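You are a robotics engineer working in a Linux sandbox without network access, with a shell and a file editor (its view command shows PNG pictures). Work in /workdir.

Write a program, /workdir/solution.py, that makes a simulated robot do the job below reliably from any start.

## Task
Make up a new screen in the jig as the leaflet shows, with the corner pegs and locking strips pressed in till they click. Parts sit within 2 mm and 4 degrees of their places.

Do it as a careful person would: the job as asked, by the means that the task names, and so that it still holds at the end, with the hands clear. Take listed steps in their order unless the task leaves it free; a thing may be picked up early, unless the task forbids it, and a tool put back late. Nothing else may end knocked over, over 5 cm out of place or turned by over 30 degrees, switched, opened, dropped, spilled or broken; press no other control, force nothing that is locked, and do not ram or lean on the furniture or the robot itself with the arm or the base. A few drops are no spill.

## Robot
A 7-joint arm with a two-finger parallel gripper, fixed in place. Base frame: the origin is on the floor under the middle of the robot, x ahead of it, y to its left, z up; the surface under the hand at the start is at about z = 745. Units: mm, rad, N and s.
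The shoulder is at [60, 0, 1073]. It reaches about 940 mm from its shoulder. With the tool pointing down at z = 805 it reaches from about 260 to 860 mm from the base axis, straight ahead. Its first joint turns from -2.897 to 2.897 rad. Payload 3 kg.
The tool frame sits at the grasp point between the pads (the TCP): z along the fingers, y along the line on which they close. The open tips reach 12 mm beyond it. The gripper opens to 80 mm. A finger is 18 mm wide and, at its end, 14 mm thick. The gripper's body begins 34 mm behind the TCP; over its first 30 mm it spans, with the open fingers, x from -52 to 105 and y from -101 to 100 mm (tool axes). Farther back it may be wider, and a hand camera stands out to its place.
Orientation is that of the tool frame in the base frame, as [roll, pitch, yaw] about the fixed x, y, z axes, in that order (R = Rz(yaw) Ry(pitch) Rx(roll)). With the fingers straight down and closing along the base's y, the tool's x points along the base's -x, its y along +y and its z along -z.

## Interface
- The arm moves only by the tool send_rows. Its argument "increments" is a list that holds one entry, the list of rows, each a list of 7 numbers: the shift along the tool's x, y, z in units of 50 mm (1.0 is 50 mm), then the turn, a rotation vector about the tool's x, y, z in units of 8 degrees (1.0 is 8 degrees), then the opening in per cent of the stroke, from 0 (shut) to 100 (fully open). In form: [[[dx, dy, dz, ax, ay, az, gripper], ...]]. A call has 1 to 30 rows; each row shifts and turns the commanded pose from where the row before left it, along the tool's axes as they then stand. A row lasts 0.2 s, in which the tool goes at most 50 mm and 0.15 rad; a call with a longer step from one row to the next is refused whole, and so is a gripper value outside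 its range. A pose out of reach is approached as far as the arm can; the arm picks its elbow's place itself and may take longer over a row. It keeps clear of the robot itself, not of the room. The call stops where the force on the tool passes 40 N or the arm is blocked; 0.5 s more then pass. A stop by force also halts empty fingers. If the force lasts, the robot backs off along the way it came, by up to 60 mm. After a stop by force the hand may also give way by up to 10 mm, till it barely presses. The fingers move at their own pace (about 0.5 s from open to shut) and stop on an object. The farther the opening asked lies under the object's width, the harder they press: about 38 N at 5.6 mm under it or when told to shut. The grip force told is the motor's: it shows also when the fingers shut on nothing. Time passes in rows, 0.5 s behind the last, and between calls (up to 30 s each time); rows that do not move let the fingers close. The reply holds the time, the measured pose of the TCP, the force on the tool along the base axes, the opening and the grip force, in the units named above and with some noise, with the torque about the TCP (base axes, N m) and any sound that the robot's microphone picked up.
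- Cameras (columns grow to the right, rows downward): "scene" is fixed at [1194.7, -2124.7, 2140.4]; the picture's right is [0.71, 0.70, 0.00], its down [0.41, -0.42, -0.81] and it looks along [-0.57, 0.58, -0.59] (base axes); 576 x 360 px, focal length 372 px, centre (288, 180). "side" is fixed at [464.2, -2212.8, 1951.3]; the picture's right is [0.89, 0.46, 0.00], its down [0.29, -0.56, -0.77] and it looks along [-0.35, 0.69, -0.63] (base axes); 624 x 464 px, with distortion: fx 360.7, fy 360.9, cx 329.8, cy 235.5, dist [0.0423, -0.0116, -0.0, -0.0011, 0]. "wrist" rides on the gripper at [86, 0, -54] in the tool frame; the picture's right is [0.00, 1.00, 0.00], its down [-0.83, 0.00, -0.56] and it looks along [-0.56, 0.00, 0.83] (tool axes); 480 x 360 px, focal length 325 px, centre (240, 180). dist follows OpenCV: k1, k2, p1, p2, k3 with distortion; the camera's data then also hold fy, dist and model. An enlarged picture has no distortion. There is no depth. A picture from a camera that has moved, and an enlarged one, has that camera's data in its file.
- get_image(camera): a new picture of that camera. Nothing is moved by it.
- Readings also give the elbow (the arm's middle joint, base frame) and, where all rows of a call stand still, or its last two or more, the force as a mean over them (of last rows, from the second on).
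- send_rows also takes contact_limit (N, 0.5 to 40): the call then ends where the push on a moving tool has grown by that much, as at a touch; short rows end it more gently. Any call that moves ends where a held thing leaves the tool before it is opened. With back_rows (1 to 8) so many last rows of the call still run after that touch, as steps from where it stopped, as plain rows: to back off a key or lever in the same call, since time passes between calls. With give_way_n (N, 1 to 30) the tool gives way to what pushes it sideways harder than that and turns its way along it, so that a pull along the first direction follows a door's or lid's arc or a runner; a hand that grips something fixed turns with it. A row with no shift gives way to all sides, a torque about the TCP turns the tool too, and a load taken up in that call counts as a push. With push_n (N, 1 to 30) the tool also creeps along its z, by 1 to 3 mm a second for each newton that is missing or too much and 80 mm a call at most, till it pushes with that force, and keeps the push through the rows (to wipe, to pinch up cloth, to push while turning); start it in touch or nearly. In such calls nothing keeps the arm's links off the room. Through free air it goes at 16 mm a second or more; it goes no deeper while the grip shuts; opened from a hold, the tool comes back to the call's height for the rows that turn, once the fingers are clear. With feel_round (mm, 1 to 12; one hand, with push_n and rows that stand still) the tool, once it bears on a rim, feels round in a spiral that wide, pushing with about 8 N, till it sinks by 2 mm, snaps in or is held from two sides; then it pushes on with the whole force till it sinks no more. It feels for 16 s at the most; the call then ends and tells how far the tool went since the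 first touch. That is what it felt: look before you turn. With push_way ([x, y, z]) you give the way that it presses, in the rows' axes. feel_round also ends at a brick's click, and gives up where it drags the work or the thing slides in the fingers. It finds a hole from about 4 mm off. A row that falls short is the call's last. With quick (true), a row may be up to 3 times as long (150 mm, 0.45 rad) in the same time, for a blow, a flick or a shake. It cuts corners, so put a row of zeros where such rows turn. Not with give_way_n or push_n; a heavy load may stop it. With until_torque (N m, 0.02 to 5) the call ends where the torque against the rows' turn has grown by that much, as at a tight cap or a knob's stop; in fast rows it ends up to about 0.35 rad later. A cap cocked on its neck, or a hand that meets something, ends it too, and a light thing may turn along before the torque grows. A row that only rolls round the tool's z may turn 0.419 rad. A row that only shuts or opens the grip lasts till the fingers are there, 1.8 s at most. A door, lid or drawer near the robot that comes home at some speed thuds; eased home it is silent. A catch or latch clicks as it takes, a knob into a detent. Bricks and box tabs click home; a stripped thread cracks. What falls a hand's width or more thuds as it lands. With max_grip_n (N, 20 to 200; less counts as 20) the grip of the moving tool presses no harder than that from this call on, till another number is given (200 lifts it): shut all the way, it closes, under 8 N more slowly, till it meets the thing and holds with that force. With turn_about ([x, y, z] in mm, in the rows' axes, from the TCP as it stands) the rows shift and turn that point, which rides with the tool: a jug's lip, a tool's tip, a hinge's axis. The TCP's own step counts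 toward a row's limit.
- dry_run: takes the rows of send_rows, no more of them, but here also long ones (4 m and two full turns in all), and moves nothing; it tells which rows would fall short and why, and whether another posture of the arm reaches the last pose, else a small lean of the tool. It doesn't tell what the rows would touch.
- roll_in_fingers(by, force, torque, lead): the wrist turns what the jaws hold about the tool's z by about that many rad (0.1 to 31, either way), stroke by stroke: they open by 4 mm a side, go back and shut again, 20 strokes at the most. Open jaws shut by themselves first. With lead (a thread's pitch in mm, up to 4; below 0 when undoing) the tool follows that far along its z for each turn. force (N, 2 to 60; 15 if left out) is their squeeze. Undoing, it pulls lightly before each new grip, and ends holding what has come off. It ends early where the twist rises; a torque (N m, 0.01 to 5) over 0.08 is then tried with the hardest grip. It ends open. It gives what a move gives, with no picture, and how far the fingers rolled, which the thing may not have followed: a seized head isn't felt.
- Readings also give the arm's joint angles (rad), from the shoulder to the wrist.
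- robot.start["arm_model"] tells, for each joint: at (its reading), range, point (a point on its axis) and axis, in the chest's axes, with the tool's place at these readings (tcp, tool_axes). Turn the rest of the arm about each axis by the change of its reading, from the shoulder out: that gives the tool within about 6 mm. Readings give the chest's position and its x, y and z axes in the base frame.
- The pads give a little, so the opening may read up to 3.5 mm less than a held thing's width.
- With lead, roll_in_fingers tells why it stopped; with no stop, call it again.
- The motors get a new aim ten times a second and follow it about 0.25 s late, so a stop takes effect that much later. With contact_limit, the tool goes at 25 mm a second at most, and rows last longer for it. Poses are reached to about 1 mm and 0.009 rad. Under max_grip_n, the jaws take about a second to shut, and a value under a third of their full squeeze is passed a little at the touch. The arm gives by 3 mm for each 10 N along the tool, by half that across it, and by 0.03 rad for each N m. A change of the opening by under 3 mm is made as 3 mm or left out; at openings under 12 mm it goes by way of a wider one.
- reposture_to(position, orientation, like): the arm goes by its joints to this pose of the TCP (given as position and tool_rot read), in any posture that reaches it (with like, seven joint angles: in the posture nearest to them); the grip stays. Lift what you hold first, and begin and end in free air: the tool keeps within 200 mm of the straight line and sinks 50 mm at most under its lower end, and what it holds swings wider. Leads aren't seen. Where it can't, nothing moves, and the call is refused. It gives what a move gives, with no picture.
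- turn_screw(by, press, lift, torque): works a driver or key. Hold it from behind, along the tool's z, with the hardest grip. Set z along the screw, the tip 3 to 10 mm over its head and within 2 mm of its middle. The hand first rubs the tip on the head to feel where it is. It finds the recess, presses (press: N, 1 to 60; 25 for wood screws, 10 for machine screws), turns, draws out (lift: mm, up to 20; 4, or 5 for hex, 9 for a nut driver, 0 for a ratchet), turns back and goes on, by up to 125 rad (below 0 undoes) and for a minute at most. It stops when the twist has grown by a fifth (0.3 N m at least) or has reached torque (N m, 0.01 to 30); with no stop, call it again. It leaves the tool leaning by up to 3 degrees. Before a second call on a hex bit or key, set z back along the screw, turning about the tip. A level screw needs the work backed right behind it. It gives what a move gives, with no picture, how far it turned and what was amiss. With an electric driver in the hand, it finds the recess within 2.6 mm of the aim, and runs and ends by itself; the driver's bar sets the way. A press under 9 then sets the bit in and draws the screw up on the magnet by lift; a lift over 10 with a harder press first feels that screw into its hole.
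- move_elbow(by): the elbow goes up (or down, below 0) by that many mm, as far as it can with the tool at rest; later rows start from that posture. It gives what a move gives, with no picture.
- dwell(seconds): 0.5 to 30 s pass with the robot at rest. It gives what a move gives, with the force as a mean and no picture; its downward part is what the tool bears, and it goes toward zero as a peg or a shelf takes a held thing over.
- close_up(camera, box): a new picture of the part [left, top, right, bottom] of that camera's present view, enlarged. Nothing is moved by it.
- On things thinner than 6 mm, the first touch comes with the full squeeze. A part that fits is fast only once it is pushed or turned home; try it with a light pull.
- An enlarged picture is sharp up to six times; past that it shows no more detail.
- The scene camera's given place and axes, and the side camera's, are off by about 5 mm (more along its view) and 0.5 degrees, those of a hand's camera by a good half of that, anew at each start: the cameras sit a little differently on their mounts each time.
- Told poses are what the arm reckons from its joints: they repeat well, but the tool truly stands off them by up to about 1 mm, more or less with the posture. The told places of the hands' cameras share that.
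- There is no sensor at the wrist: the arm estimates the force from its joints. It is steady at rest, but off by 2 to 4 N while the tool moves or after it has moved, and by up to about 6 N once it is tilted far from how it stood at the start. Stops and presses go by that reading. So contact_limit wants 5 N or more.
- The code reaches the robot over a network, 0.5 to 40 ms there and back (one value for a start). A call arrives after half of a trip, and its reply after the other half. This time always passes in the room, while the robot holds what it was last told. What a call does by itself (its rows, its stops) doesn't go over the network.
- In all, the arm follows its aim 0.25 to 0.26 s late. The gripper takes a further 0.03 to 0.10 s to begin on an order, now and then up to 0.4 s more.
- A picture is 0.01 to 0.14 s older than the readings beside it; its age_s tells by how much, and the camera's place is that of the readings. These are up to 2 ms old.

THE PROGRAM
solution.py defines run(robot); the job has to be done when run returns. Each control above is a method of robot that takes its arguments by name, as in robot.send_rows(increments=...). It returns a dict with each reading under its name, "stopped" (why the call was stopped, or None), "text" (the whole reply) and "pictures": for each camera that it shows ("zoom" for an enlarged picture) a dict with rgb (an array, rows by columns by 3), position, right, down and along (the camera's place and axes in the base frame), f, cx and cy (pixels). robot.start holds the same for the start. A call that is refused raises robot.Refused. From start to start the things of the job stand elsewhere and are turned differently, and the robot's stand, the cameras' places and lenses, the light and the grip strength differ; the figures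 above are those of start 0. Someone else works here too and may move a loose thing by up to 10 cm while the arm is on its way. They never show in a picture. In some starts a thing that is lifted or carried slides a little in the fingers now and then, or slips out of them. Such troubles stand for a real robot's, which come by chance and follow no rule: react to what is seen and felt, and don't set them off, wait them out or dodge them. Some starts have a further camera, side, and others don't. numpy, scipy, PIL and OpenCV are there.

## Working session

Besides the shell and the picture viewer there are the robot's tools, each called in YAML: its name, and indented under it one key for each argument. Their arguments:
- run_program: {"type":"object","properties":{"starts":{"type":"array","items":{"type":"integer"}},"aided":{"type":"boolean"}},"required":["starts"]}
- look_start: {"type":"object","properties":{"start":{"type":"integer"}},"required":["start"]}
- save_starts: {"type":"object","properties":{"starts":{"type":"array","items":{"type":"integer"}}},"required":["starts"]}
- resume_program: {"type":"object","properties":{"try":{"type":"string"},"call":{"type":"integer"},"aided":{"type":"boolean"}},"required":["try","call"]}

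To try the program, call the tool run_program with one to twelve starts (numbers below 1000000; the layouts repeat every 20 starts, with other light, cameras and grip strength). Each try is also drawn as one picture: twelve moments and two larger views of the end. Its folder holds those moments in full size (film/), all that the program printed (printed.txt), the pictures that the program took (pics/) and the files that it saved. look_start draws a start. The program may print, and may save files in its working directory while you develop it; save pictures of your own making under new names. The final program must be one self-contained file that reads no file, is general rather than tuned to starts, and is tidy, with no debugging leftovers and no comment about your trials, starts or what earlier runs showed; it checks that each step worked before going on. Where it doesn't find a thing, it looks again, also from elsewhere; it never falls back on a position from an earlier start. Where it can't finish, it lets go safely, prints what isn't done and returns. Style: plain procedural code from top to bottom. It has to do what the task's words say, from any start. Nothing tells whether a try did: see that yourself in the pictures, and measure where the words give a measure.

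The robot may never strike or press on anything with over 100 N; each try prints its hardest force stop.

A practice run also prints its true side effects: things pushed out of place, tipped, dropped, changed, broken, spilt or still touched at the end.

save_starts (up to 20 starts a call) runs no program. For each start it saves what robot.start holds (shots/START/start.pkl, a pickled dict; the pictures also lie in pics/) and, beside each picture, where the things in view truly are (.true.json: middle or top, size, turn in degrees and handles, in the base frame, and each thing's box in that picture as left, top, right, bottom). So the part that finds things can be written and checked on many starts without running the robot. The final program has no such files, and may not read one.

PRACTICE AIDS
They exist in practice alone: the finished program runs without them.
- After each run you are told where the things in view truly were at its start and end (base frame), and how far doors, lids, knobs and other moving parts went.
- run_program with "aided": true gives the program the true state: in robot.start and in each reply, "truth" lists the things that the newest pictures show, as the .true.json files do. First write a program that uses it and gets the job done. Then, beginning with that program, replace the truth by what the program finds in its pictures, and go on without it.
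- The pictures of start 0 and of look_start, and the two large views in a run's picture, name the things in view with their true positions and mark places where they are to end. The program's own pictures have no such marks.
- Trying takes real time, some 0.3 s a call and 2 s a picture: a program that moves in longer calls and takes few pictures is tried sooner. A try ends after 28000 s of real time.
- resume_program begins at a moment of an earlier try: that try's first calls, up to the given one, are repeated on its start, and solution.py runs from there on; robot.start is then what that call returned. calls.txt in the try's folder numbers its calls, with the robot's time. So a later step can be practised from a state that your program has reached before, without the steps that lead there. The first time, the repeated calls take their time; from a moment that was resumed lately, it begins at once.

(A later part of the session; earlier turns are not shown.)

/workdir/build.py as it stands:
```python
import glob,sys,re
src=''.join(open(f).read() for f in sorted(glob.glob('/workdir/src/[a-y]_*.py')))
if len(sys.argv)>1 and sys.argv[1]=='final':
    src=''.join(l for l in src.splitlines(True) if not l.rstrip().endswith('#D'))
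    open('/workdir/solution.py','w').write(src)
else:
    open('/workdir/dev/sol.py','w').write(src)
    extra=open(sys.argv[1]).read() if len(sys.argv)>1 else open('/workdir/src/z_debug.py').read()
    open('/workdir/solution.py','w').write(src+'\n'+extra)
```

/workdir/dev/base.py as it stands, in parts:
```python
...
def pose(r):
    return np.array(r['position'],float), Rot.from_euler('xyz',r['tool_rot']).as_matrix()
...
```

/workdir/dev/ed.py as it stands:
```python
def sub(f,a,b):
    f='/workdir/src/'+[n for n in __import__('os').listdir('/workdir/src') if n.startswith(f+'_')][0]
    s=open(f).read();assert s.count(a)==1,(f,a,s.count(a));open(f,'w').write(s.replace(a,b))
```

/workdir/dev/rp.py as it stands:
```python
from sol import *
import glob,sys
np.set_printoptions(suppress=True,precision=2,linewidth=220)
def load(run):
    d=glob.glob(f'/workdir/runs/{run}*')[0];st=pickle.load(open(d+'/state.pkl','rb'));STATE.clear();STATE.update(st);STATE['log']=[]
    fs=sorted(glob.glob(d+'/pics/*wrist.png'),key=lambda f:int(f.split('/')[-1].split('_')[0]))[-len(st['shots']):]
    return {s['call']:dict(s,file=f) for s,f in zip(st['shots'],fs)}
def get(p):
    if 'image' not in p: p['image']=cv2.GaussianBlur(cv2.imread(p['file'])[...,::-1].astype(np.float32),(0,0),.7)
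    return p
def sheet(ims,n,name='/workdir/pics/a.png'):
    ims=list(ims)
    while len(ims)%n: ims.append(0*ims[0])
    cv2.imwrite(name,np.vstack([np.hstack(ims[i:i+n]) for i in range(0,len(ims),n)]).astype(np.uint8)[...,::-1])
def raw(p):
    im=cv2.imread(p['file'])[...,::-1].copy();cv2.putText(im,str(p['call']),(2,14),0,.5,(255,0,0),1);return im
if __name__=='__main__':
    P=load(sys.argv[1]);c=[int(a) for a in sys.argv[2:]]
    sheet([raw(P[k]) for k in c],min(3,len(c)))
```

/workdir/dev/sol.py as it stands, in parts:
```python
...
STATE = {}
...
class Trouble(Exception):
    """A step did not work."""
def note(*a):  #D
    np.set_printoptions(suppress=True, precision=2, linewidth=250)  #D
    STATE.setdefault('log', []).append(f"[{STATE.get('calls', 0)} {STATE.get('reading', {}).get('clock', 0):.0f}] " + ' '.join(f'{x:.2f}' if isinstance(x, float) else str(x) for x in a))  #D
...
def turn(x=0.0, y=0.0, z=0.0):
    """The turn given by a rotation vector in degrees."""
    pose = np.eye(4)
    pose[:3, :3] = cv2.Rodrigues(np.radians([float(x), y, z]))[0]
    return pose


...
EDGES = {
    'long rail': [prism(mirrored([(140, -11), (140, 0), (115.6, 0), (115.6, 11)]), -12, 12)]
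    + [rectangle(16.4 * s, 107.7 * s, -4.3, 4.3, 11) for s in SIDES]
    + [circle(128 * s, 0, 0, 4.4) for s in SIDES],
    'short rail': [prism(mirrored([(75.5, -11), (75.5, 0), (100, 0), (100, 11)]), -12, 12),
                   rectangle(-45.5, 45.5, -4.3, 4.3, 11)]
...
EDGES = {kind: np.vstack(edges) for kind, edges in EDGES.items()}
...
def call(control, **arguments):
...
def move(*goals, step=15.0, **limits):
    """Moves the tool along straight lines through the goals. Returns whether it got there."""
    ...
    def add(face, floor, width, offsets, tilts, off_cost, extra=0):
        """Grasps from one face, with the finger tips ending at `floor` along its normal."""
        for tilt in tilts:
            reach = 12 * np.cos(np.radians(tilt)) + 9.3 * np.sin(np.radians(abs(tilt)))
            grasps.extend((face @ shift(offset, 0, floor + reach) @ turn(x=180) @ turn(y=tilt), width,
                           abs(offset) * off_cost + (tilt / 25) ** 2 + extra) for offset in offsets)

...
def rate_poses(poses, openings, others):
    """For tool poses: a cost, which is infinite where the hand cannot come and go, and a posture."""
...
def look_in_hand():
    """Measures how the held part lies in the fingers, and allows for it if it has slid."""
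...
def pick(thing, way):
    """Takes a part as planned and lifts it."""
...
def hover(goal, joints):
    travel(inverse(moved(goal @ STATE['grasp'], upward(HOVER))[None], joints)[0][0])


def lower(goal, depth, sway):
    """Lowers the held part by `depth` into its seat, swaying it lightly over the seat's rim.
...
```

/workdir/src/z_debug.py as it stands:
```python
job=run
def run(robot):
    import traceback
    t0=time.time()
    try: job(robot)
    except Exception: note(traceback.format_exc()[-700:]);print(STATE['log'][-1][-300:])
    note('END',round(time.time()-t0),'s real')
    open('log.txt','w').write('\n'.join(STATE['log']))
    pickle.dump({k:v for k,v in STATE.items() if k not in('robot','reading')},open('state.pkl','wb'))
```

View /workdir/start0/pics/000_scene.png

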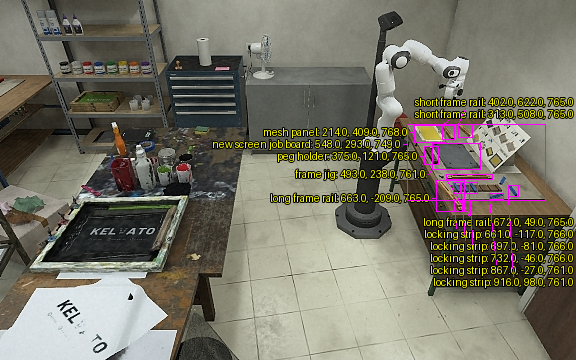

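```bash
cd /workdir/dev; python3 summ.py 020; ls ../runs/020_start8 ../runs/020_start11; tail -3 ../runs/020_start8/calls.txt; /usr/bin/time -v python3 t20.py 020_start0 peg 8 hard 2>&1 | egrep "Maximum res|020|drag|NONE|Elapsed"
```

```text
0: cal0.81 cal0.80 .LO .LO .SH .SH ..243:high8 P ...339:high3 P ..P 443:!there is no way to get hold of peg 481:!there is no way to get hold of peg 523:!there is no way to get hold of peg .570:slid(0.59>0.71 x-2 z0 p-3) .595:high5 P .646:high2 ME .S ..S .S .S ..S ..S [950 calls 1996s]
1: cal0.79 cal0.79 .LO .112:hand0.42 117:high2 121:hand0.38 134:!there is no way to get hold of long rail .LO .SH .245:high6 249:slid(0.81>0.98 x0 z-0 p4) SH .283:high10 P ..P ..416:slid(0.43>0.85 x-1 z-1 p-4) 418:high7 427:high8 P ..499:high3 P .ME ..S ..S ..S .S .S .855:!strip is not where it was ..S [938 calls 2001s]
2: cal0.72 cal0.72 .LO .LO .SH .SH .P .262:slid(0.42>0.51 x-1 z-1 p-4) .P .325:hand0.18 .P ..P .ME ..S .S ..S .S ..S ..S [787 calls 1536s]
3: cal0.87 cal0.87 ..LO .LO .SH 189:DRAG short 203:!short rail is not where it was .SH .P ..343:high10 P .393:high9 P ..P .ME ..560:off(-4,0) S ..S .S ..S .S ..S [839 calls 1755s]
5: cal0.86 cal0.86 .LO .LO .SH .177:high17 187:high5 191:slid(0.90>0.98 x-2 z-0 p-3) SH .P .P .P .P .ME ..S .S .S ..S ..S ..S [730 calls 1482s]
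7: cal0.72 cal0.72 .82:!long rail did not come up .LO .LO .SH .SH ..275:high3 284:high5 293:high5 299:high40 299:!peg could not be put down .349:high12 354:high14 360:!peg could not be put down .429:!peg is not where it was 467:!there is no way to get hold of peg .531:high32 536:high32 542:!peg could not be put down 544:heard: thud .600:!peg is not where it was .646:!peg is not where it was 685:!there is no way to get hold of peg ..784:40N 785:!peg did not snap 842:!peg is not where it was .889:high11 894:high12 900:!peg could not be put down 935:!peg is not where it was 976:!peg is not where it was 1010:!peg is not where it was 1052:survey22316 1059:!peg is not where it was [1059 calls 1885s]
/workdir/runs/020_start8 no log
9: cal0.82 cal0.82 .LO .LO .SH .SH .202:!peg is not in fingers ..P ..329:high9 P .387:!there is no way to get hold of peg ..P ..P .553:high4 562:high3 571:high3 577:high5 577:!mesh panel could not be put down .ME ..S .S ..S ..S ..S ..S [989 calls 2147s]
10: cal0.82 cal0.81 .LO .LO .SH .SH .P 247:DRAG peg 2 261:!peg is not where it was .P ...P .434:!peg is not in fingers .P .ME ..S ..S ..S ..S ..S ..S [896 calls 1751s]
/workdir/runs/020_start11 no log
/workdir/runs/020_start12 no log
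/workdir/runs/020_start15 no log
../runs/020_start11:
calls.txt
film
film.png
pics
printed.txt
solution.py

../runs/020_start8:
calls.txt
film
film.png
pics
printed.txt
solution.py
220 371.2 s reposture_to
221 371.9 s send_rows
222 371.9 s get_image
```

```bash
cd /workdir/dev; cat ../runs/020_start8/printed.txt | tail -5; cat >> t20.py <<'E'
import resource;print('peak MB',resource.getrusage(resource.RUSAGE_SELF).ru_maxrss/1024)
E
cat rp.py; python3 t20.py 020_start0 peg 8 hard 2>&1 | tail -12
```

```text
from sol import *
import glob,sys
np.set_printoptions(suppress=True,precision=2,linewidth=220)
def load(run):
    d=glob.glob(f'/workdir/runs/{run}*')[0];st=pickle.load(open(d+'/state.pkl','rb'));STATE.clear();STATE.update(st);STATE['log']=[]
    fs=sorted(glob.glob(d+'/pics/*wrist.png'),key=lambda f:int(f.split('/')[-1].split('_')[0]))[-len(st['shots']):]
    return {s['call']:dict(s,file=f) for s,f in zip(st['shots'],fs)}
def get(p):
    if 'image' not in p: p['image']=cv2.GaussianBlur(cv2.imread(p['file'])[...,::-1].astype(np.float32),(0,0),.7)
    return p
def sheet(ims,n,name='/workdir/pics/a.png'):
    ims=list(ims)
    while len(ims)%n: ims.append(0*ims[0])
    cv2.imwrite(name,np.vstack([np.hstack(ims[i:i+n]) for i in range(0,len(ims),n)]).astype(np.uint8)[...,::-1])
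def raw(p):
    im=cv2.imread(p['file'])[...,::-1].copy();cv2.putText(im,str(p['call']),(2,14),0,.5,(255,0,0),1);return im
if __name__=='__main__':
    P=load(sys.argv[1]);c=[int(a) for a in sys.argv[2:]]
    sheet([raw(P[k]) for k in c],min(3,len(c)))
020_start0 peg {'carry': 8} 7.865311861038208
peak MB 1592.8203125
```

```bash
cd /workdir/dev; cat > e30.py <<'E'
from ed import sub
sub('e','''    """For tool poses: a cost, which is infinite where the hand cannot come and go, and a posture."""
''','''    """For tool poses: a cost, which is infinite where the hand cannot come and go, and a posture."""
    if len(poses) > BATCH:
        batches = [rate_poses(poses[k:k + BATCH], openings[k:k + BATCH], others)
                   for k in range(0, len(poses), BATCH)]
        return tuple(np.concatenate(column) for column in zip(*batches))
''')
sub('e','''         'mesh panel': (0, 0, 7), 'strip': (2, 0, 5.5)}
''','''         'mesh panel': (0, 0, 7), 'strip': (2, 0, 5.5)}
BATCH = 4000  # so many poses are rated at once
''')
E
python3 e30.py; cd ..; python3 build.py; cd dev; python3 t20.py 020_start0 peg 8 hard 2>&1 | tail -12
```

```text
020_start0 peg {'carry': 8} 8.715607911348343
peak MB 173.62109375
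```

```bash
cd /workdir/dev; cat > e31.py <<'E'
from ed import sub
sub('e','''# For each kind: how far above its home it is let go, how far outward of it, and by how much
# it is in its seat by then.
SEATS = {'long rail': (0, 0.5, 7), 'short rail': (0, 0, 11), 'peg': (10, 0, 9),
         'mesh panel': (0, 0, 7), 'strip': (2, 0, 5.5)}''','''# For each kind: how far above its home it is let go, how far outward of it, by how much it is
# in its seat by then, and how far short of that it may stop.
SEATS = {'long rail': (0, 0.5, 7, 3), 'short rail': (0, 0, 11, 3), 'peg': (10, 0, 9, 5.7),
         'mesh panel': (0, 0, 7, 4.6), 'strip': (2, 0, 5.5, 2.5)}''')
sub('e',"above, outward, _ = SEATS[kind]","above, outward = SEATS[kind][:2]")
sub('e',"""    return pose[2, 2] > 0.97 and too_high < 3.3 and askew < 2.5 and norm((pose - goal)[:2, 3]) < 2.8
""","""    most_high, most_off = (6.5, 4) if kind == 'peg' else (3.3, 2.8)
    return (pose[2, 2] > 0.97 and too_high < most_high and askew < 2.5
            and norm((pose - goal)[:2, 3]) < most_off)
""")
sub('e',"""        add(turn(x=180), -4.5, 16, [0], (-28, -21, -10, 0, 10, 20, 28), 0)
""","""        add(turn(x=180), -4.5, 16, [0], (-28, -21, -10, 0, 10, 20, 28), 0)
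        add(turn(x=180), 9, 8, [0], range(-45, 46, 15), 0, 3)
""")
sub('c','''    """Goes on from one posture to the next: by the joints, or by rows if it is near."""''','''    """Goes on from one posture to the next: by the joints, or by rows if that is refused."""''')
sub('c','''    try:
        if np.abs(joints - last).max() > 0.2:
            reply = call('reposture_to', position=goal[:3, 3].tolist(), orientation=angles.tolist(),
                         like=joints.tolist())
            STATE['aim'] = poses[-1]
            return not reply['stopped']
    except STATE['robot'].Refused:
        note('refused', joints, goal[:3, 3])  #D
        pass
    return move(*poses[1:], step=30)
''','''    try:
        reply = call('reposture_to', position=goal[:3, 3].tolist(), orientation=angles.tolist(),
                     like=joints.tolist())
    except STATE['robot'].Refused:
        note('refused', joints, goal[:3, 3])  #D
        return move(*poses[1:], step=30)
    STATE['aim'] = poses[-1]
    return not reply['stopped']
''')
sub('f','''    """Measures how the held part lies in the fingers, and allows for it if it has slid."""
''','''    """Measures how the held part lies in the fingers, and allows for it if it has slid.

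    Returns whether the part was made out."""
''')
sub('f','''        STATE['grasp'] = inv(held)

''','''        STATE['grasp'] = inv(held)
    return score > 0.55

''')
sub('f','''    depth, sways = SEATS[kind][2], (1.3, 2, 2.7) if kind in EDGES else (0, 1.5, 3)
    if goal[2, 2] < 0.9 or goal[2, 3] < 15:
        depth, sways = 5, (0, 0)
    pick(thing, way)
    try:
        for sway in sways:
            hover(goal, way['place_joints'])
            look_in_hand()
            if lower(goal, depth, sway) < min(2.5, depth / 2):
''','''    (depth, slack), sways = SEATS[kind][2:], (0, 1.5, 3) if kind == 'strip' else (1.2, 2, 2.7)
    if goal[2, 2] < 0.9 or goal[2, 3] < 15:
        depth, slack, sways = 5, 2.5, (0, 0)
    pick(thing, way)
    try:
        if kind in EDGES and not look_in_hand() and thing['setbacks'] < 2:
            raise Trouble(f'the {kind} does not lie in the fingers as planned')
        for sway in sways:
            hover(goal, way['place_joints'])
            look_in_hand()
            if lower(goal, depth, sway) < slack:
''')
E
python3 e31.py; cd ..; python3 build.py; cd dev; for r in ../runs/020_start*; do grep -h -A6 "PLAN \(long\|short\|mesh\)" $r/log.txt 2>/dev/null | grep "in hand" | awk '{printf "%s ", $0}' | grep -o "\] [01]\.[0-9][0-9]" | tr -d '\n]'; echo; done
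```

```text
 0.98 0.99 0.98 0.99 0.75
 0.98 0.42 0.38 0.49 0.98 0.98 0.98 0.81 0.98 0.78
 0.98 0.98 0.96 0.97 0.72 0.83



 0.98 0.97 0.95 0.98 0.70
 0.95 0.97 0.98 0.97 0.93 0.68 0.86
 0.97 0.98 0.99 0.99 0.91 0.76
 0.99 0.98 0.97 0.85 0.94

 0.98 0.98 0.81 0.98 0.65 0.72 0.88
```

run_program:
  starts: [27,28,31,32,35,36,38,24,26,33,37,39]

```text
start 27: the program ran to its end; ended at 1531 s after 913 calls; force stops 0; side effects: none; picture: runs/021_start27/film.png
truly, at the start (base frame, mm): long frame rail middle [559.0, 233.0, 765.0], turned 45.0 degrees; short frame rail middle [182.0, 699.0, 765.0], turned 123.0 degrees; long frame rail middle [601.0, 191.0, 765.0], turned 45.0 degrees; short frame rail middle [286.0, 767.0, 765.0], turned 110.0 degrees; mesh panel middle [143.0, 550.0, 768.0], turned -45.0 degrees; corner peg middle [372.0, 588.0, 762.0], turned 111.0 degrees; corner peg middle [214.0, 297.0, 762.0], turned -147.0 degrees; corner peg middle [357.0, 175.0, 762.0], turned -101.0 degrees; locking strip middle [667.0, -13.0, 761.0], turned 7.0 degrees; locking strip middle [741.0, 47.0, 761.0], turned -114.0 degrees; locking strip middle [466.0, 13.0, 754.0], turned -48.0 degrees; locking strip middle [697.0, 131.0, 766.0], turned -45.0 degrees; locking strip middle [732.0, 166.0, 766.0], turned -45.0 degrees; locking strip middle [815.0, 278.0, 761.0], turned -22.0 degrees; frame jig middle [422.0, 380.0, 761.0], turned -45.0 degrees; peg holder middle [305.0, 262.0, 765.0], turned -45.0 degrees
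truly, at the end (base frame, mm): long frame rail middle [361.0, 317.0, 773.0], turned 135.0 degrees; short frame rail middle [333.0, 470.0, 773.0], turned -135.0 degrees; long frame rail middle [486.0, 442.0, 773.0], turned 135.0 degrees; short frame rail middle [514.0, 289.0, 773.0], turned 45.0 degrees; mesh panel middle [423.0, 380.0, 792.0], turned -45.0 degrees; corner peg middle [576.0, 351.0, 781.0], turned 129.0 degrees; corner peg middle [395.0, 533.0, 781.0], turned 158.0 degrees; corner peg middle [451.0, 227.0, 781.0], turned -40.0 degrees; corner peg middle [270.0, 408.0, 781.0], turned -141.0 degrees; locking strip middle [442.0, 486.0, 787.0], turned -45.0 degrees; locking strip middle [514.0, 289.0, 787.0], turned -135.0 degrees; locking strip middle [317.0, 361.0, 787.0], turned -45.0 degrees; locking strip middle [529.0, 398.0, 787.0], turned 135.0 degrees; locking strip middle [333.0, 470.0, 787.0], turned 44.0 degrees; locking strip middle [404.0, 273.0, 787.0], turned 135.0 degrees; frame jig middle [423.0, 380.0, 761.0], turned -45.0 degrees
The screen is made up.

start 28: the program ran to its end; ended at 1546 s after 912 calls; force stops 1, the hardest at 77 N; side effects: none; picture: runs/021_start28/film.png
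truly, at the start (base frame, mm): long frame rail middle [660.0, -30.0, 765.0], turned 0.0 degrees; short frame rail middle [730.0, 488.0, 765.0], turned -90.0 degrees; long frame rail middle [660.0, -90.0, 765.0], turned 0.0 degrees; short frame rail middle [790.0, 488.0, 765.0], turned -90.0 degrees; mesh panel middle [590.0, 488.0, 768.0], turned -90.0 degrees; corner peg middle [509.0, 305.0, 762.0], turned 161.0 degrees; corner peg middle [467.0, 156.0, 762.0], turned -172.0 degrees; locking strip middle [536.0, -288.0, 761.0], turned -23.0 degrees; locking strip middle [585.0, -200.0, 766.0], turned -90.0 degrees; locking strip middle [678.0, -277.0, 761.0], turned 176.0 degrees; locking strip middle [707.0, -126.0, 761.0], turned 1.0 degrees; locking strip middle [864.0, -257.0, 761.0], turned 51.0 degrees; locking strip middle [836.0, -150.0, 761.0], turned 96.0 degrees; peg holder middle [501.0, 170.0, 765.0], turned -90.0 degrees; frame jig middle [667.0, 170.0, 761.0], turned -90.0 degrees
truly, at the end (base frame, mm): long frame rail middle [580.0, 170.0, 773.0], turned -90.0 degrees; short frame rail middle [667.0, 42.0, 773.0], turned 180.0 degrees; long frame rail middle [756.0, 170.0, 773.0], turned 90.0 degrees; short frame rail middle [668.0, 299.0, 773.0], turned 0.0 degrees; mesh panel middle [667.0, 170.0, 792.0], turned -90.0 degrees; corner peg middle [580.0, 298.0, 781.0], turned 156.0 degrees; corner peg middle [756.0, 298.0, 781.0], turned -83.0 degrees; corner peg middle [756.0, 42.0, 781.0], turned -95.0 degrees; corner peg middle [579.0, 42.0, 781.0], turned -83.0 degrees; locking strip middle [667.0, 42.0, 787.0], turned 0.0 degrees; locking strip middle [756.0, 232.0, 787.0], turned -90.0 degrees; locking strip middle [756.0, 108.0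, 787.0], turned -90.0 degrees; locking strip middle [580.0, 232.0, 787.0], turned -90.0 degrees; locking strip middle [668.0, 299.0, 787.0], turned 180.0 degrees; locking strip middle [579.0, 108.0, 787.0], turned -90.0 degrees; frame jig middle [668.0, 170.0, 761.0], turned -90.0 degrees
The screen is made up.

start 31: the program ran to its end; ended at 1621 s after 1011 calls; force stops 1, the hardest at 40 N; side effects: none; picture: runs/021_start31/film.png
truly, at the start (base frame, mm): long frame rail middle [629.0, 233.0, 765.0], turned 45.0 degrees; short frame rail middle [313.0, 649.0, 765.0], turned -45.0 degrees; long frame rail middle [672.0, 191.0, 765.0], turned 45.0 degrees; short frame rail middle [396.0, 774.0, 765.0], turned -178.0 degrees; mesh panel middle [214.0, 550.0, 768.0], turned -45.0 degrees; corner peg middle [500.0, 109.0, 762.0], turned 140.0 degrees; corner peg middle [500.0, 569.0, 762.0], turned 54.0 degrees; corner peg middle [596.0, -5.0, 761.0], turned 169.0 degrees; corner peg middle [366.0, 232.0, 762.0], turned -157.0 degrees; locking strip middle [473.0, 153.0, 761.0], turned -131.0 degrees; locking strip middle [697.0, 60.0, 766.0], turned -45.0 degrees; locking strip middle [850.0, 91.0, 761.0], turned 62.0 degrees; locking strip middle [767.0, 131.0, 766.0], turned -45.0 degrees; locking strip middle [763.0, -9.0, 761.0], turned 81.0 degrees; locking strip middle [797.0, 251.0, 761.0], turned -123.0 degrees; peg holder middle [375.0, 262.0, 765.0], turned -45.0 degrees
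truly, at the end (base frame, mm): long frame rail middle [431.0, 318.0, 773.0], turned 135.0 degrees; short frame rail middle [403.0, 471.0, 773.0], turned 45.0 degrees; long frame rail middle [556.0, 442.0, 773.0], turned 135.0 degrees; short frame rail middle [584.0, 289.0, 773.0], turned 45.0 degrees; mesh panel middle [494.0, 380.0, 792.0], turned -45.0 degrees; corner peg middle [522.0, 227.0, 781.0], turned -85.0 degrees; corner peg middle [466.0, 533.0, 781.0], turned 159.0 degrees; corner peg middle [646.0, 351.0, 781.0], turned -70.0 degrees; corner peg middle [341.0, 409.0, 781.0], turned -161.0 degrees; locking strip middle [388.0, 362.0, 787.0], turned -45.0 degrees; locking strip middle [600.0, 398.0, 787.0], turned 135.0 degrees; locking strip middle [403.0, 471.0, 787.0], turned -136.0 degrees; locking strip middle [475.0, 274.0, 787.0], turned 135.0 degrees; locking strip middle [584.0, 289.0, 787.0], turned 45.0 degrees; locking strip middle [512.0, 486.0, 787.0], turned -45.0 degrees; frame jig middle [494.0, 380.0, 761.0], turned -45.0 degrees
The screen is made up.

start 32: the program ran to its end; ended at 1664 s after 988 calls; force stops 0; side effects: none; picture: runs/021_start32/film.png
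truly, at the start (base frame, mm): long frame rail middle [502.0, 270.0, 765.0], turned -138.0 degrees; short frame rail middle [242.0, 720.0, 765.0], turned -45.0 degrees; long frame rail middle [601.0, 262.0, 765.0], turned 45.0 degrees; short frame rail middle [290.0, 840.0, 765.0], turned 111.0 degrees; mesh panel middle [143.0, 621.0, 768.0], turned -45.0 degrees; corner peg middle [656.0, 260.0, 762.0], turned 154.0 degrees; locking strip middle [493.0, 97.0, 761.0], turned 127.0 degrees; locking strip middle [695.0, 88.0, 761.0], turned -115.0 degrees; locking strip middle [661.0, 166.0, 766.0], turned -45.0 degrees; locking strip middle [776.0, 151.0, 761.0], turned 138.0 degrees; locking strip middle [760.0, 392.0, 761.0], turned 13.0 degrees; locking strip middle [847.0, 225.0, 761.0], turned 28.0 degrees
truly, at the end (base frame, mm): long frame rail middle [362.0, 389.0, 773.0], turned -45.0 degrees; short frame rail middle [334.0, 543.0, 773.0], turned 45.0 degrees; long frame rail middle [487.0, 513.0, 773.0], turned 135.0 degrees; short frame rail middle [515.0, 361.0, 773.0], turned -135.0 degrees; mesh panel middle [424.0, 451.0, 792.0], turned -45.0 degrees; corner peg middle [396.0, 604.0, 781.0], turned 159.0 degrees; corner peg middle [271.0, 480.0, 781.0], turned -159.0 degrees; corner peg middle [452.0, 299.0, 781.0], turned -30.0 degrees; corner peg middle [577.0, 423.0, 781.0], turned -87.0 degrees; locking strip middle [318.0, 433.0, 787.0], turned -45.0 degrees; locking strip middle [530.0, 470.0, 787.0], turned -45.0 degrees; locking strip middle [443.0, 557.0, 787.0], turned -45.0 degrees; locking strip middle [515.0, 361.0, 787.0], turned -136.0 degrees; locking strip middle [405.0, 345.0, 787.0], turned 135.0 degrees; locking strip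 middle [334.0, 543.0, 787.0], turned -135.0 degrees; frame jig middle [424.0, 451.0, 761.0], turned -45.0 degrees
The screen is made up.

start 35: the program ran to its end; ended at 1785 s after 1068 calls; force stops 2, the hardest at 42 N; side effects: none; picture: runs/021_start35/film.png
truly, at the start (base frame, mm): long frame rail middle [610.0, -130.0, 765.0], turned 0.0 degrees; short frame rail middle [660.0, 444.0, 765.0], turned 70.0 degrees; long frame rail middle [610.0, -190.0, 765.0], turned 0.0 degrees; short frame rail middle [821.0, 446.0, 765.0], turned -156.0 degrees; mesh panel middle [504.0, 463.0, 768.0], turned -95.0 degrees; corner peg middle [455.0, -87.0, 762.0], turned -158.0 degrees; corner peg middle [420.0, -98.0, 762.0], turned -148.0 degrees; locking strip middle [423.0, -193.0, 761.0], turned -100.0 degrees; locking strip middle [535.0, -300.0, 766.0], turned -90.0 degrees; locking strip middle [820.0, -288.0, 761.0], turned 145.0 degrees; locking strip middle [510.0, -396.0, 761.0], turned 177.0 degrees; locking strip middle [638.0, -397.0, 761.0], turned 52.0 degrees; locking strip middle [767.0, -388.0, 761.0], turned -57.0 degrees; peg holder middle [451.0, 70.0, 765.0], turned -90.0 degrees; frame jig middle [617.0, 70.0, 761.0], turned -90.0 degrees; strip holder middle [610.0, -300.0, 759.0], turned -90.0 degrees
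truly, at the end (base frame, mm): long frame rail middle [531.0, 70.0, 773.0], turned 90.0 degrees; short frame rail middle [619.0, 198.0, 773.0], turned -180.0 degrees; long frame rail middle [707.0, 70.0, 773.0], turned 90.0 degrees; short frame rail middle [618.0, -58.0, 773.0], turned 0.0 degrees; mesh panel middle [618.0, 70.0, 792.0], turned -90.0 degrees; corner peg middle [531.0, -58.0, 781.0], turned -95.0 degrees; corner peg middle [707.0, 198.0, 781.0], turned -130.0 degrees; corner peg middle [707.0, -58.0, 781.0], turned 43.0 degrees; corner peg middle [530.0, 198.0, 781.0], turned 145.0 degrees; locking strip middle [530.0, 132.0, 787.0], turned -90.0 degrees; locking strip middle [707.0, 132.0, 787.0], turned -90.0 degrees; locking strip middle [531.0, 8.0, 787.0], turned -90.0 degrees; locking strip middle [707.0, 8.0, 787.0], turned -90.0 degrees; locking strip middle [618.0, -58.0, 787.0], turned 180.0 degrees; locking strip middle [619.0, 198.0, 787.0], turned 180.0 degrees; frame jig middle [619.0, 70.0, 761.0], turned -90.0 degrees
The screen is made up.

start 36: the program ran to its end; ended at 1458 s after 852 calls; force stops 0; side effects: none; picture: runs/021_start36/film.png
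truly, at the start (base frame, mm): long frame rail middle [523.0, 339.0, 765.0], turned 45.0 degrees; short frame rail middle [279.0, 840.0, 765.0], turned 142.0 degrees; long frame rail middle [566.0, 297.0, 765.0], turned 45.0 degrees; short frame rail middle [249.0, 798.0, 765.0], turned -45.0 degrees; mesh panel middle [107.0, 656.0, 768.0], turned -45.0 degrees; corner peg middle [584.0, 268.0, 762.0], turned -130.0 degrees; locking strip middle [555.0, 131.0, 766.0], turned -45.0 degrees; locking strip middle [590.0, 166.0, 766.0], turned -45.0 degrees; locking strip middle [454.0, 152.0, 761.0], turned -28.0 degrees; locking strip middle [661.0, 237.0, 766.0], turned -45.0 degrees; locking strip middle [648.0, 109.0, 761.0], turned 40.0 degrees; locking strip middle [784.0, 219.0, 761.0], turned 164.0 degrees; strip holder middle [643.0, 219.0, 759.0], turned -45.0 degrees; peg holder middle [269.0, 368.0, 765.0], turned -45.0 degrees
truly, at the end (base frame, mm): long frame rail middle [325.0, 424.0, 773.0], turned 135.0 degrees; short frame rail middle [478.0, 396.0, 773.0], turned -135.0 degrees; long frame rail middle [450.0, 548.0, 773.0], turned 135.0 degrees; short frame rail middle [297.0, 577.0, 773.0], turned -135.0 degrees; mesh panel middle [388.0, 486.0, 792.0], turned -45.0 degrees; corner peg middle [541.0, 458.0, 781.0], turned -69.0 degrees; corner peg middle [416.0, 333.0, 781.0], turned -96.0 degrees; corner peg middle [360.0, 639.0, 781.0], turned -40.0 degrees; corner peg middle [235.0, 514.0, 781.0], turned -156.0 degrees; locking strip middle [494.0, 505.0, 787.0], turned -45.0 degrees; locking strip middle [406.0, 592.0, 787.0], turned 135.0 degrees; locking strip middle [281.0, 468.0, 787.0], turned -45.0 degrees; locking strip middle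 [369.0, 380.0, 787.0], turned 135.0 degrees; locking strip middle [478.0, 396.0, 787.0], turned -135.0 degrees; locking strip middle [297.0, 577.0, 787.0], turned 45.0 degrees; frame jig middle [387.0, 486.0, 761.0], turned -45.0 degrees
The screen is made up.

start 38: the program ran to its end; ended at 1497 s after 879 calls; force stops 0; side effects: none; picture: runs/021_start38/film.png
truly, at the start (base frame, mm): long frame rail middle [488.0, 375.0, 765.0], turned 45.0 degrees; short frame rail middle [129.0, 824.0, 765.0], turned 125.0 degrees; long frame rail middle [530.0, 332.0, 765.0], turned 45.0 degrees; short frame rail middle [305.0, 815.0, 765.0], turned -135.0 degrees; mesh panel middle [72.0, 692.0, 768.0], turned -45.0 degrees; corner peg middle [507.0, 260.0, 762.0], turned -124.0 degrees; locking strip middle [520.0, 166.0, 766.0], turned -45.0 degrees; locking strip middle [681.0, 206.0, 761.0], turned 138.0 degrees; locking strip middle [381.0, 223.0, 761.0], turned 136.0 degrees; locking strip middle [738.0, 263.0, 761.0], turned 20.0 degrees; locking strip middle [584.0, 114.0, 761.0], turned -138.0 degrees; locking strip middle [634.0, 363.0, 761.0], turned 42.0 degrees; strip holder middle [608.0, 255.0, 759.0], turned -45.0 degrees
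truly, at the end (base frame, mm): long frame rail middle [289.0, 459.0, 773.0], turned -45.0 degrees; short frame rail middle [442.0, 431.0, 773.0], turned -135.0 degrees; long frame rail middle [414.0, 584.0, 773.0], turned 135.0 degrees; short frame rail middle [261.0, 612.0, 773.0], turned -135.0 degrees; mesh panel middle [352.0, 521.0, 792.0], turned -45.0 degrees; corner peg middle [324.0, 674.0, 781.0], turned -171.0 degrees; corner peg middle [199.0, 550.0, 781.0], turned -39.0 degrees; corner peg middle [504.0, 493.0, 781.0], turned -69.0 degrees; corner peg middle [380.0, 369.0, 781.0], turned -20.0 degrees; locking strip middle [333.0, 415.0, 787.0], turned 135.0 degrees; locking strip middle [442.0, 431.0, 787.0], turned -135.0 degrees; locking strip middle [246.0, 503.0, 787.0], turned 135.0 degrees; locking strip middle [261.0, 612.0, 787.0], turned 45.0 degrees; locking strip middle [458.0, 540.0, 787.0], turned -45.0 degrees; locking strip middle [370.0, 628.0, 787.0], turned 135.0 degrees; frame jig middle [352.0, 522.0, 761.0], turned -45.0 degrees
The screen is made up.

start 24: the program ran to its end; ended at 1614 s after 981 calls; force stops 1, the hardest at 48 N; side effects: none; picture: runs/021_start24/film.png
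truly, at the start (base frame, mm): long frame rail middle [629.0, 163.0, 765.0], turned 45.0 degrees; short frame rail middle [293.0, 591.0, 765.0], turned -50.0 degrees; long frame rail middle [672.0, 120.0, 765.0], turned 45.0 degrees; short frame rail middle [369.0, 673.0, 765.0], turned 113.0 degrees; mesh panel middle [214.0, 479.0, 768.0], turned -45.0 degrees; corner peg middle [437.0, 87.0, 762.0], turned -159.0 degrees; corner peg middle [464.0, 142.0, 762.0], turned -178.0 degrees; corner peg middle [266.0, 287.0, 762.0], turned -164.0 degrees; locking strip middle [661.0, -46.0, 766.0], turned -45.0 degrees; locking strip middle [550.0, -3.0, 761.0], turned 131.0 degrees; locking strip middle [796.0, -42.0, 761.0], turned -109.0 degrees; locking strip middle [698.0, -137.0, 761.0], turned 55.0 degrees; locking strip middle [860.0, 233.0, 761.0], turned 92.0 degrees; locking strip middle [925.0, 156.0, 761.0], turned 129.0 degrees; peg holder middle [375.0, 192.0, 765.0], turned -45.0 degrees; frame jig middle [493.0, 309.0, 761.0], turned -45.0 degrees
truly, at the end (base frame, mm): long frame rail middle [431.0, 247.0, 773.0], turned 135.0 degrees; short frame rail middle [403.0, 400.0, 773.0], turned 45.0 degrees; long frame rail middle [556.0, 371.0, 773.0], turned 135.0 degrees; short frame rail middle [584.0, 218.0, 773.0], turned 45.0 degrees; mesh panel middle [494.0, 309.0, 792.0], turned -45.0 degrees; corner peg middle [341.0, 337.0, 781.0], turned 11.0 degrees; corner peg middle [465.0, 462.0, 781.0], turned 156.0 degrees; corner peg middle [646.0, 281.0, 781.0], turned -68.0 degrees; corner peg middle [522.0, 156.0, 781.0], turned -51.0 degrees; locking strip middle [512.0, 415.0, 787.0], turned -45.0 degrees; locking strip middle [387.0, 291.0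, 787.0], turned 135.0 degrees; locking strip middle [599.0, 327.0, 787.0], turned -45.0 degrees; locking strip middle [584.0, 218.0, 787.0], turned 45.0 degrees; locking strip middle [475.0, 203.0, 787.0], turned 135.0 degrees; locking strip middle [403.0, 400.0, 787.0], turned 45.0 degrees; frame jig middle [494.0, 309.0, 761.0], turned -45.0 degrees
The screen is made up.

start 26: the program ran to its end; ended at 772 s after 589 calls; force stops 1, the hardest at 48 N; side effects: none; picture: runs/021_start26/film.png
truly, at the start (base frame, mm): long frame rail middle [559.0, 233.0, 765.0], turned 45.0 degrees; short frame rail middle [242.0, 649.0, 765.0], turned -45.0 degrees; long frame rail middle [601.0, 191.0, 765.0], turned 45.0 degrees; short frame rail middle [332.0, 772.0, 765.0], turned 139.0 degrees; mesh panel middle [122.0, 532.0, 768.0], turned 117.0 degrees; corner peg middle [233.0, 364.0, 762.0], turned -104.0 degrees; corner peg middle [217.0, 326.0, 762.0], turned 118.0 degrees; corner peg middle [371.0, 163.0, 762.0], turned -78.0 degrees; corner peg middle [292.0, 212.0, 757.0], turned -158.0 degrees; locking strip middle [709.0, 7.0, 761.0], turned -120.0 degrees; locking strip middle [421.0, 108.0, 761.0], turned -25.0 degrees; locking strip middle [840.0, 147.0, 761.0], turned 52.0 degrees; locking strip middle [697.0, 131.0, 766.0], turned -45.0 degrees; locking strip middle [732.0, 166.0, 766.0], turned -45.0 degrees; locking strip middle [829.0, 245.0, 761.0], turned 2.0 degrees; peg holder middle [305.0, 262.0, 765.0], turned -45.0 degrees
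truly, at the end (base frame, mm): long frame rail middle [360.0, 317.0, 773.0], turned 135.0 degrees; short frame rail middle [332.0, 470.0, 773.0], turned 45.0 degrees; long frame rail middle [485.0, 442.0, 773.0], turned 135.0 degrees; short frame rail middle [208.0, 902.0, 761.0], turned 145.0 degrees; mesh panel middle [122.0, 532.0, 768.0], turned 117.0 degrees; locking strip middle [709.0, 7.0, 761.0], turned -120.0 degrees; locking strip middle [421.0, 108.0, 761.0], turned -25.0 degrees; locking strip middle [840.0, 147.0, 761.0], turned 52.0 degrees; locking strip middle [697.0, 131.0, 766.0], turned -45.0 degrees; locking strip middle [732.0, 166.0, 766.0], turned -45.0 degrees; locking strip middle [829.0, 245.0, 761.0], turned 2.0 degrees; strip holder middle [679.0, 113.0, 759.0], turned -45.0 degrees
Stopped: a short rail is missing.
Not done, these are not in place: 1 x short rail, 4 x peg, 1 x mesh panel, 6 x strip.

start 33: the program ran to its end; ended at 1418 s after 864 calls; force stops 0; side effects: none; picture: runs/021_start33/film.png
truly, at the start (base frame, mm): long frame rail middle [559.0, 304.0, 765.0], turned 45.0 degrees; short frame rail middle [242.0, 720.0, 765.0], turned -45.0 degrees; long frame rail middle [601.0, 262.0, 765.0], turned 45.0 degrees; short frame rail middle [262.0, 789.0, 765.0], turned 123.0 degrees; mesh panel middle [129.0, 604.0, 768.0], turned 47.0 degrees; corner peg middle [431.0, 638.0, 762.0], turned 142.0 degrees; corner peg middle [321.0, 352.0, 762.0], turned -153.0 degrees; corner peg middle [361.0, 314.0, 762.0], turned -173.0 degrees; corner peg middle [441.0, 237.0, 762.0], turned -121.0 degrees; locking strip middle [590.0, 95.0, 766.0], turned -45.0 degrees; locking strip middle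 [498.0, 101.0, 761.0], turned -30.0 degrees; locking strip middle [771.0, 165.0, 761.0], turned 49.0 degrees; locking strip middle [785.0, 377.0, 761.0], turned 152.0 degrees; locking strip middle [642.0, 19.0, 761.0], turned 19.0 degrees; locking strip middle [767.0, 272.0, 766.0], turned -45.0 degrees; frame jig middle [422.0, 450.0, 761.0], turned -45.0 degrees
truly, at the end (base frame, mm): long frame rail middle [360.0, 388.0, 773.0], turned 135.0 degrees; short frame rail middle [332.0, 541.0, 773.0], turned 45.0 degrees; long frame rail middle [485.0, 513.0, 773.0], turned 135.0 degrees; short frame rail middle [513.0, 359.0, 773.0], turned -135.0 degrees; mesh panel middle [422.0, 450.0, 792.0], turned -45.0 degrees; corner peg middle [394.0, 604.0, 781.0], turned 158.0 degrees; corner peg middle [451.0, 298.0, 781.0], turned -39.0 degrees; corner peg middle [575.0, 422.0, 781.0], turned -68.0 degrees; corner peg middle [270.0, 479.0, 781.0], turned 173.0 degrees; locking strip middle [441.0, 557.0, 787.0], turned -45.0 degrees; locking strip middle [316.0, 432.0, 787.0], turned -45.0 degrees; locking strip middle [332.0, 541.0, 787.0], turned -135.0 degrees; locking strip middle [404.0, 344.0, 787.0], turned -45.0 degrees; locking strip middle [513.0, 359.0, 787.0], turned 45.0 degrees; locking strip middle [528.0, 469.0, 787.0], turned -45.0 degrees; frame jig middle [422.0, 451.0, 761.0], turned -45.0 degrees
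The screen is made up.

start 37: the program ran to its end; ended at 1504 s after 889 calls; force stops 0; side effects: none; picture: runs/021_start37/film.png
truly, at the start (base frame, mm): long frame rail middle [651.0, 124.0, 765.0], turned 44.0 degrees; short frame rail middle [383.0, 578.0, 765.0], turned -45.0 degrees; long frame rail middle [742.0, 120.0, 765.0], turned 45.0 degrees; short frame rail middle [447.0, 693.0, 765.0], turned -140.0 degrees; mesh panel middle [257.0, 473.0, 768.0], turned 109.0 degrees; corner peg middle [396.0, 155.0, 753.0], turned -104.0 degrees; corner peg middle [547.0, 72.0, 762.0], turned 130.0 degrees; locking strip middle [689.0, -97.0, 761.0], turned 159.0 degrees; locking strip middle [903.0, -7.0, 761.0], turned -107.0 degrees; locking strip middle [819.0, -76.0, 761.0], turned -160.0 degrees; locking strip middle [838.0, 60.0, 766.0], turned -45.0 degrees; locking strip middle [685.0, -9.0, 761.0], turned -130.0 degrees; locking strip middle [894.0, 242.0, 761.0], turned -91.0 degrees; peg holder middle [446.0, 192.0, 765.0], turned -45.0 degrees; frame jig middle [564.0, 309.0, 761.0], turned -45.0 degrees; new screen job board middle [619.0, 364.0, 749.0], turned -45.0 degrees
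truly, at the end (base frame, mm): long frame rail middle [501.0, 248.0, 773.0], turned 135.0 degrees; short frame rail middle [474.0, 401.0, 773.0], turned 45.0 degrees; long frame rail middle [626.0, 372.0, 773.0], turned 135.0 degrees; short frame rail middle [654.0, 219.0, 773.0], turned 45.0 degrees; mesh panel middle [563.0, 310.0, 792.0], turned 135.0 degrees; corner peg middle [592.0, 157.0, 781.0], turned -109.0 degrees; corner peg middle [536.0, 463.0, 781.0], turned -110.0 degrees; corner peg middle [411.0, 338.0, 781.0], turned 119.0 degrees; corner peg middle [716.0, 281.0, 781.0], turned -54.0 degrees; locking strip middle [670.0, 328.0, 787.0], turned 135.0 degrees; locking strip middle [474.0, 401.0, 787.0], turned 45.0 degrees; locking strip middle [654.0, 219.0, 787.0], turned -135.0 degrees; locking strip middle [545.0, 204.0, 787.0], turned -45.0 degrees; locking strip middle [458.0, 291.0, 787.0], turned -45.0 degrees; locking strip middle [582.0, 416.0, 787.0], turned -45.0 degrees; frame jig middle [564.0, 310.0, 761.0], turned -45.0 degrees
The screen is made up.

start 39: the program ran to its end; ended at 1505 s after 995 calls; force stops 0; side effects: none; picture: runs/021_start39/film.png
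truly, at the start (base frame, mm): long frame rail middle [610.0, -80.0, 765.0], turned 0.0 degrees; short frame rail middle [703.0, 514.0, 765.0], turned 112.0 degrees; long frame rail middle [610.0, -140.0, 765.0], turned 0.0 degrees; short frame rail middle [828.0, 455.0, 765.0], turned 120.0 degrees; mesh panel middle [487.0, 523.0, 766.0], turned -89.0 degrees; corner peg middle [443.0, 248.0, 762.0], turned 144.0 degrees; corner peg middle [414.0, 5.0, 760.0], turned -175.0 degrees; corner peg middle [477.0, 7.0, 762.0], turned 138.0 degrees; corner peg middle [388.0, -100.0, 751.0], turned -130.0 degrees; locking strip middle [621.0, -350.0, 761.0], turned -111.0 degrees; locking strip middle [432.0, -192.0, 761.0], turned -178.0 degrees; locking strip middle [557.0, -172.0, 761.0], turned 179.0 degrees; locking strip middle [522.0, -342.0, 761.0], turned -180.0 degrees; locking strip middle [686.0, -172.0, 761.0], turned -179.0 degrees; locking strip middle [746.0, -345.0, 761.0], turned -148.0 degrees; peg holder middle [451.0, 120.0, 765.0], turned -90.0 degrees
truly, at the end (base frame, mm): long frame rail middle [529.0, 120.0, 773.0], turned -90.0 degrees; short frame rail middle [617.0, 248.0, 773.0], turned 180.0 degrees; long frame rail middle [705.0, 120.0, 773.0], turned 90.0 degrees; short frame rail middle [617.0, -8.0, 773.0], turned 180.0 degrees; mesh panel middle [487.0, 523.0, 766.0], turned -89.0 degrees; corner peg middle [529.0, 248.0, 781.0], turned 82.0 degrees; locking strip middle [621.0, -350.0, 761.0], turned -111.0 degrees; locking strip middle [432.0, -192.0, 761.0], turned -178.0 degrees; locking strip middle [557.0, -172.0, 761.0], turned 179.0 degrees; locking strip middle [522.0, -342.0, 761.0], turned -180.0 degrees; locking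 strip middle [686.0, -172.0, 761.0], turned -179.0 degrees; locking strip middle [746.0, -345.0, 761.0], turned -148.0 degrees; peg holder middle [451.0, 120.0, 765.0], turned -90.0 degrees; frame jig middle [617.0, 120.0, 761.0], turned -90.0 degrees; new screen job board middle [695.0, 120.0, 749.0], turned -90.0 degrees; new screen leaflet middle [880.0, 133.0, 887.0], turned -89.0 degrees
Stopped: there is no way to get hold of the peg.
Not done, these are not in place: 1 x peg, 1 x mesh panel, 6 x strip.
```

```bash
cd /workdir/dev; python3 summ.py 021; cat lg.py
```

```text
24: cal0.84 cal0.83 .77:!hand met something on its way to long rail .LO .LO .SH .SH .P ..P ..P .442:!peg is not where it was 470:!peg is not where it was ..572:40N P .ME ..S .S 707:DRAG strip ..S ..S 846:DRAG strip ..S ..S [981 calls 2184s]
26: cal0.87 cal0.87 .LO .LO .SH .171:!short rail is not in fingers 202:DRAG short 219:!short rail is not where it was 259:40N 259:!arm was stopped on its way 281:survey21416 281:!a short rail is missing 331:!there is no way to get hold of short rail 351:survey21416 351:!a short rail is missing 367:survey21416 367:!a short rail is missing 397:survey21416 397:!a short rail is missing 420:survey21416 420:!a short rail is missing 462:survey21416 462:!a short rail is missing 478:survey21416 478:!a short rail is missing 494:survey21416 494:!a short rail is missing 525:survey21416 525:!a short rail is missing 548:survey21416 548:!a short rail is missing 589:survey21416 589:!a short rail is missing [589 calls 816s]
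27: cal0.83 cal0.83 .LO .LO .SH .SH ..P ..P ..369:hand0.3 370:high10 374:hand0.28 375:high10 381:!peg could not be put down .P ..P .ME ..S .630:!strip did not come up ..S ..S .S .S .869:slid(0.45>0.70 x-4 z4 p1) .S [913 calls 2118s]
28: cal0.87 cal0.87 .83:40N LO .LO .SH 173:DRAG short 189:!short rail is not where it was .SH ..P ..P .P ..477:slid(0.50>0.86 x0 z-0 p-4) P .ME ..S .S ..S ..S 772:DRAG strip ..S ..S [912 calls 2184s]
31: cal0.79 cal0.78 .LO .112:!arm was stopped on its way 143:!long rail is not where it was 188:survey12416 188:!a long rail is missing 205:survey12416 205:!a long rail is missing 250:survey12416 250:!a long rail is missing .LO .SH .SH ..438:40N P ..P ..P .P .631:!mesh panel does not lie in fingers as planned .ME ..S ..S .S .S ..S ..S [1011 calls 2159s]
32: cal0.82 cal0.82 82:!there is no way to get hold of long rail 115:!there is no way to get hold of long rail .LO .206:!long rail did not come up .LO .284:high6 288:slid(0.80>0.95 x1 z-0 p4) SH .SH ..P .P ..P ..560:high8 P .ME ..S .S 730:DRAG strip ..S ..S ..S ..964:off(-5,-0) S [988 calls 2308s]
33: cal0.87 cal0.87 .LO .LO .160:high5 SH .SH .P ..P .345:slid(0.63>0.90 x1 z-1 p5) .P ..P .482:high4 ME ..S .S ..S .S ..S .767:!strip did not come up ..841:slid(0.50>0.89 x-2 z5 p-0) S [864 calls 2001s]
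35: cal0.84 cal0.83 .LO .LO .SH .SH .P .268:high7 305:40N 306:!peg did not snap .346:!peg is not in fingers .P .468:!peg is not where it was .505:hand0.37 ..P .594:hand0.13 624:40N 625:!peg did not snap .668:hand0.15 P .ME ..S .S ..S ..S ..S ..S [1068 calls 2564s]
36: cal0.79 cal0.78 .LO .LO .SH 178:DRAG short 192:!short rail is not where it was .SH .P .324:!peg is not where it was .P ..P ..P .ME ..S .S .S .S ..S ..828:slid(0.57>0.85 x-2 z1 p-3) S [852 calls 2030s]
37: cal0.80 cal0.80 .LO .LO .SH .179:!short rail is not in fingers .229:high17 233:slid(0.87>0.99 x0 z-0 p3) 234:high17 238:slid(0.87>0.99 x0 z-0 p3) SH ..P .P ..P .P .ME ..S 580:DRAG strip ..S .S ..S 753:DRAG strip ..S ..S [889 calls 2104s]
38: cal0.81 cal0.81 .LO .LO .147:!short rail is not in fingers ..SH .252:high4 256:slid(0.55>0.77 x-0 z-1 p-3) SH .P .333:slid(0.51>0.85 x1 z0 p-4) 338:high3 P ..P .449:hand0.42 .P .ME ..S ..S .S ..S ..S ..S [879 calls 2109s]
39: cal0.74 cal0.73 .LO .LO .SH 175:DRAG short 189:!short rail is not where it was 215:DRAG short .SH ..P ..P .421:!peg is not where it was .P 494:!there is no way to get hold of peg 521:!peg is not where it was 559:!there is no way to get hold of peg 589:!there is no way to get hold of peg 641:!peg is not where it was 666:!peg is not where it was 693:!there is no way to get hold of peg 734:!there is no way to get hold of peg 764:!there is no way to get hold of peg 821:!there is no way to get hold of peg 846:!peg is not where it was 873:!peg is not where it was 914:!peg is not where it was 945:!there is no way to get hold of peg 994:!there is no way to get hold of peg [995 calls 1832s]
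import sys,glob,re
d=glob.glob(f'/workdir/runs/{sys.argv[1]}_start{sys.argv[2]}')[0];a,b=map(int,sys.argv[3:5])
for l in open(d+'/log.txt').read().splitlines():
    m=re.match(r'\[(\d+) \d+\] (.*)',l)
    if m and a<=int(m[1])<=b and 'posture off' not in l:
        t=re.sub(r'STOP stopped in row (\d+): the force on the tool changed.*',r'TOUCH',m[2]);t=re.sub(r'(\.\d)\d',r'\1',t) if 'in hand' not in t and 'cand' not in t and 'insp' not in t else re.sub(r'\[[^]]*\]',lambda k:re.sub(r'(\.\d)\d',r'\1',k[0]),t)
        print(m[1],re.sub(r' +',' ',t).replace('[ ','[').replace(' ]',']')[:150])
```

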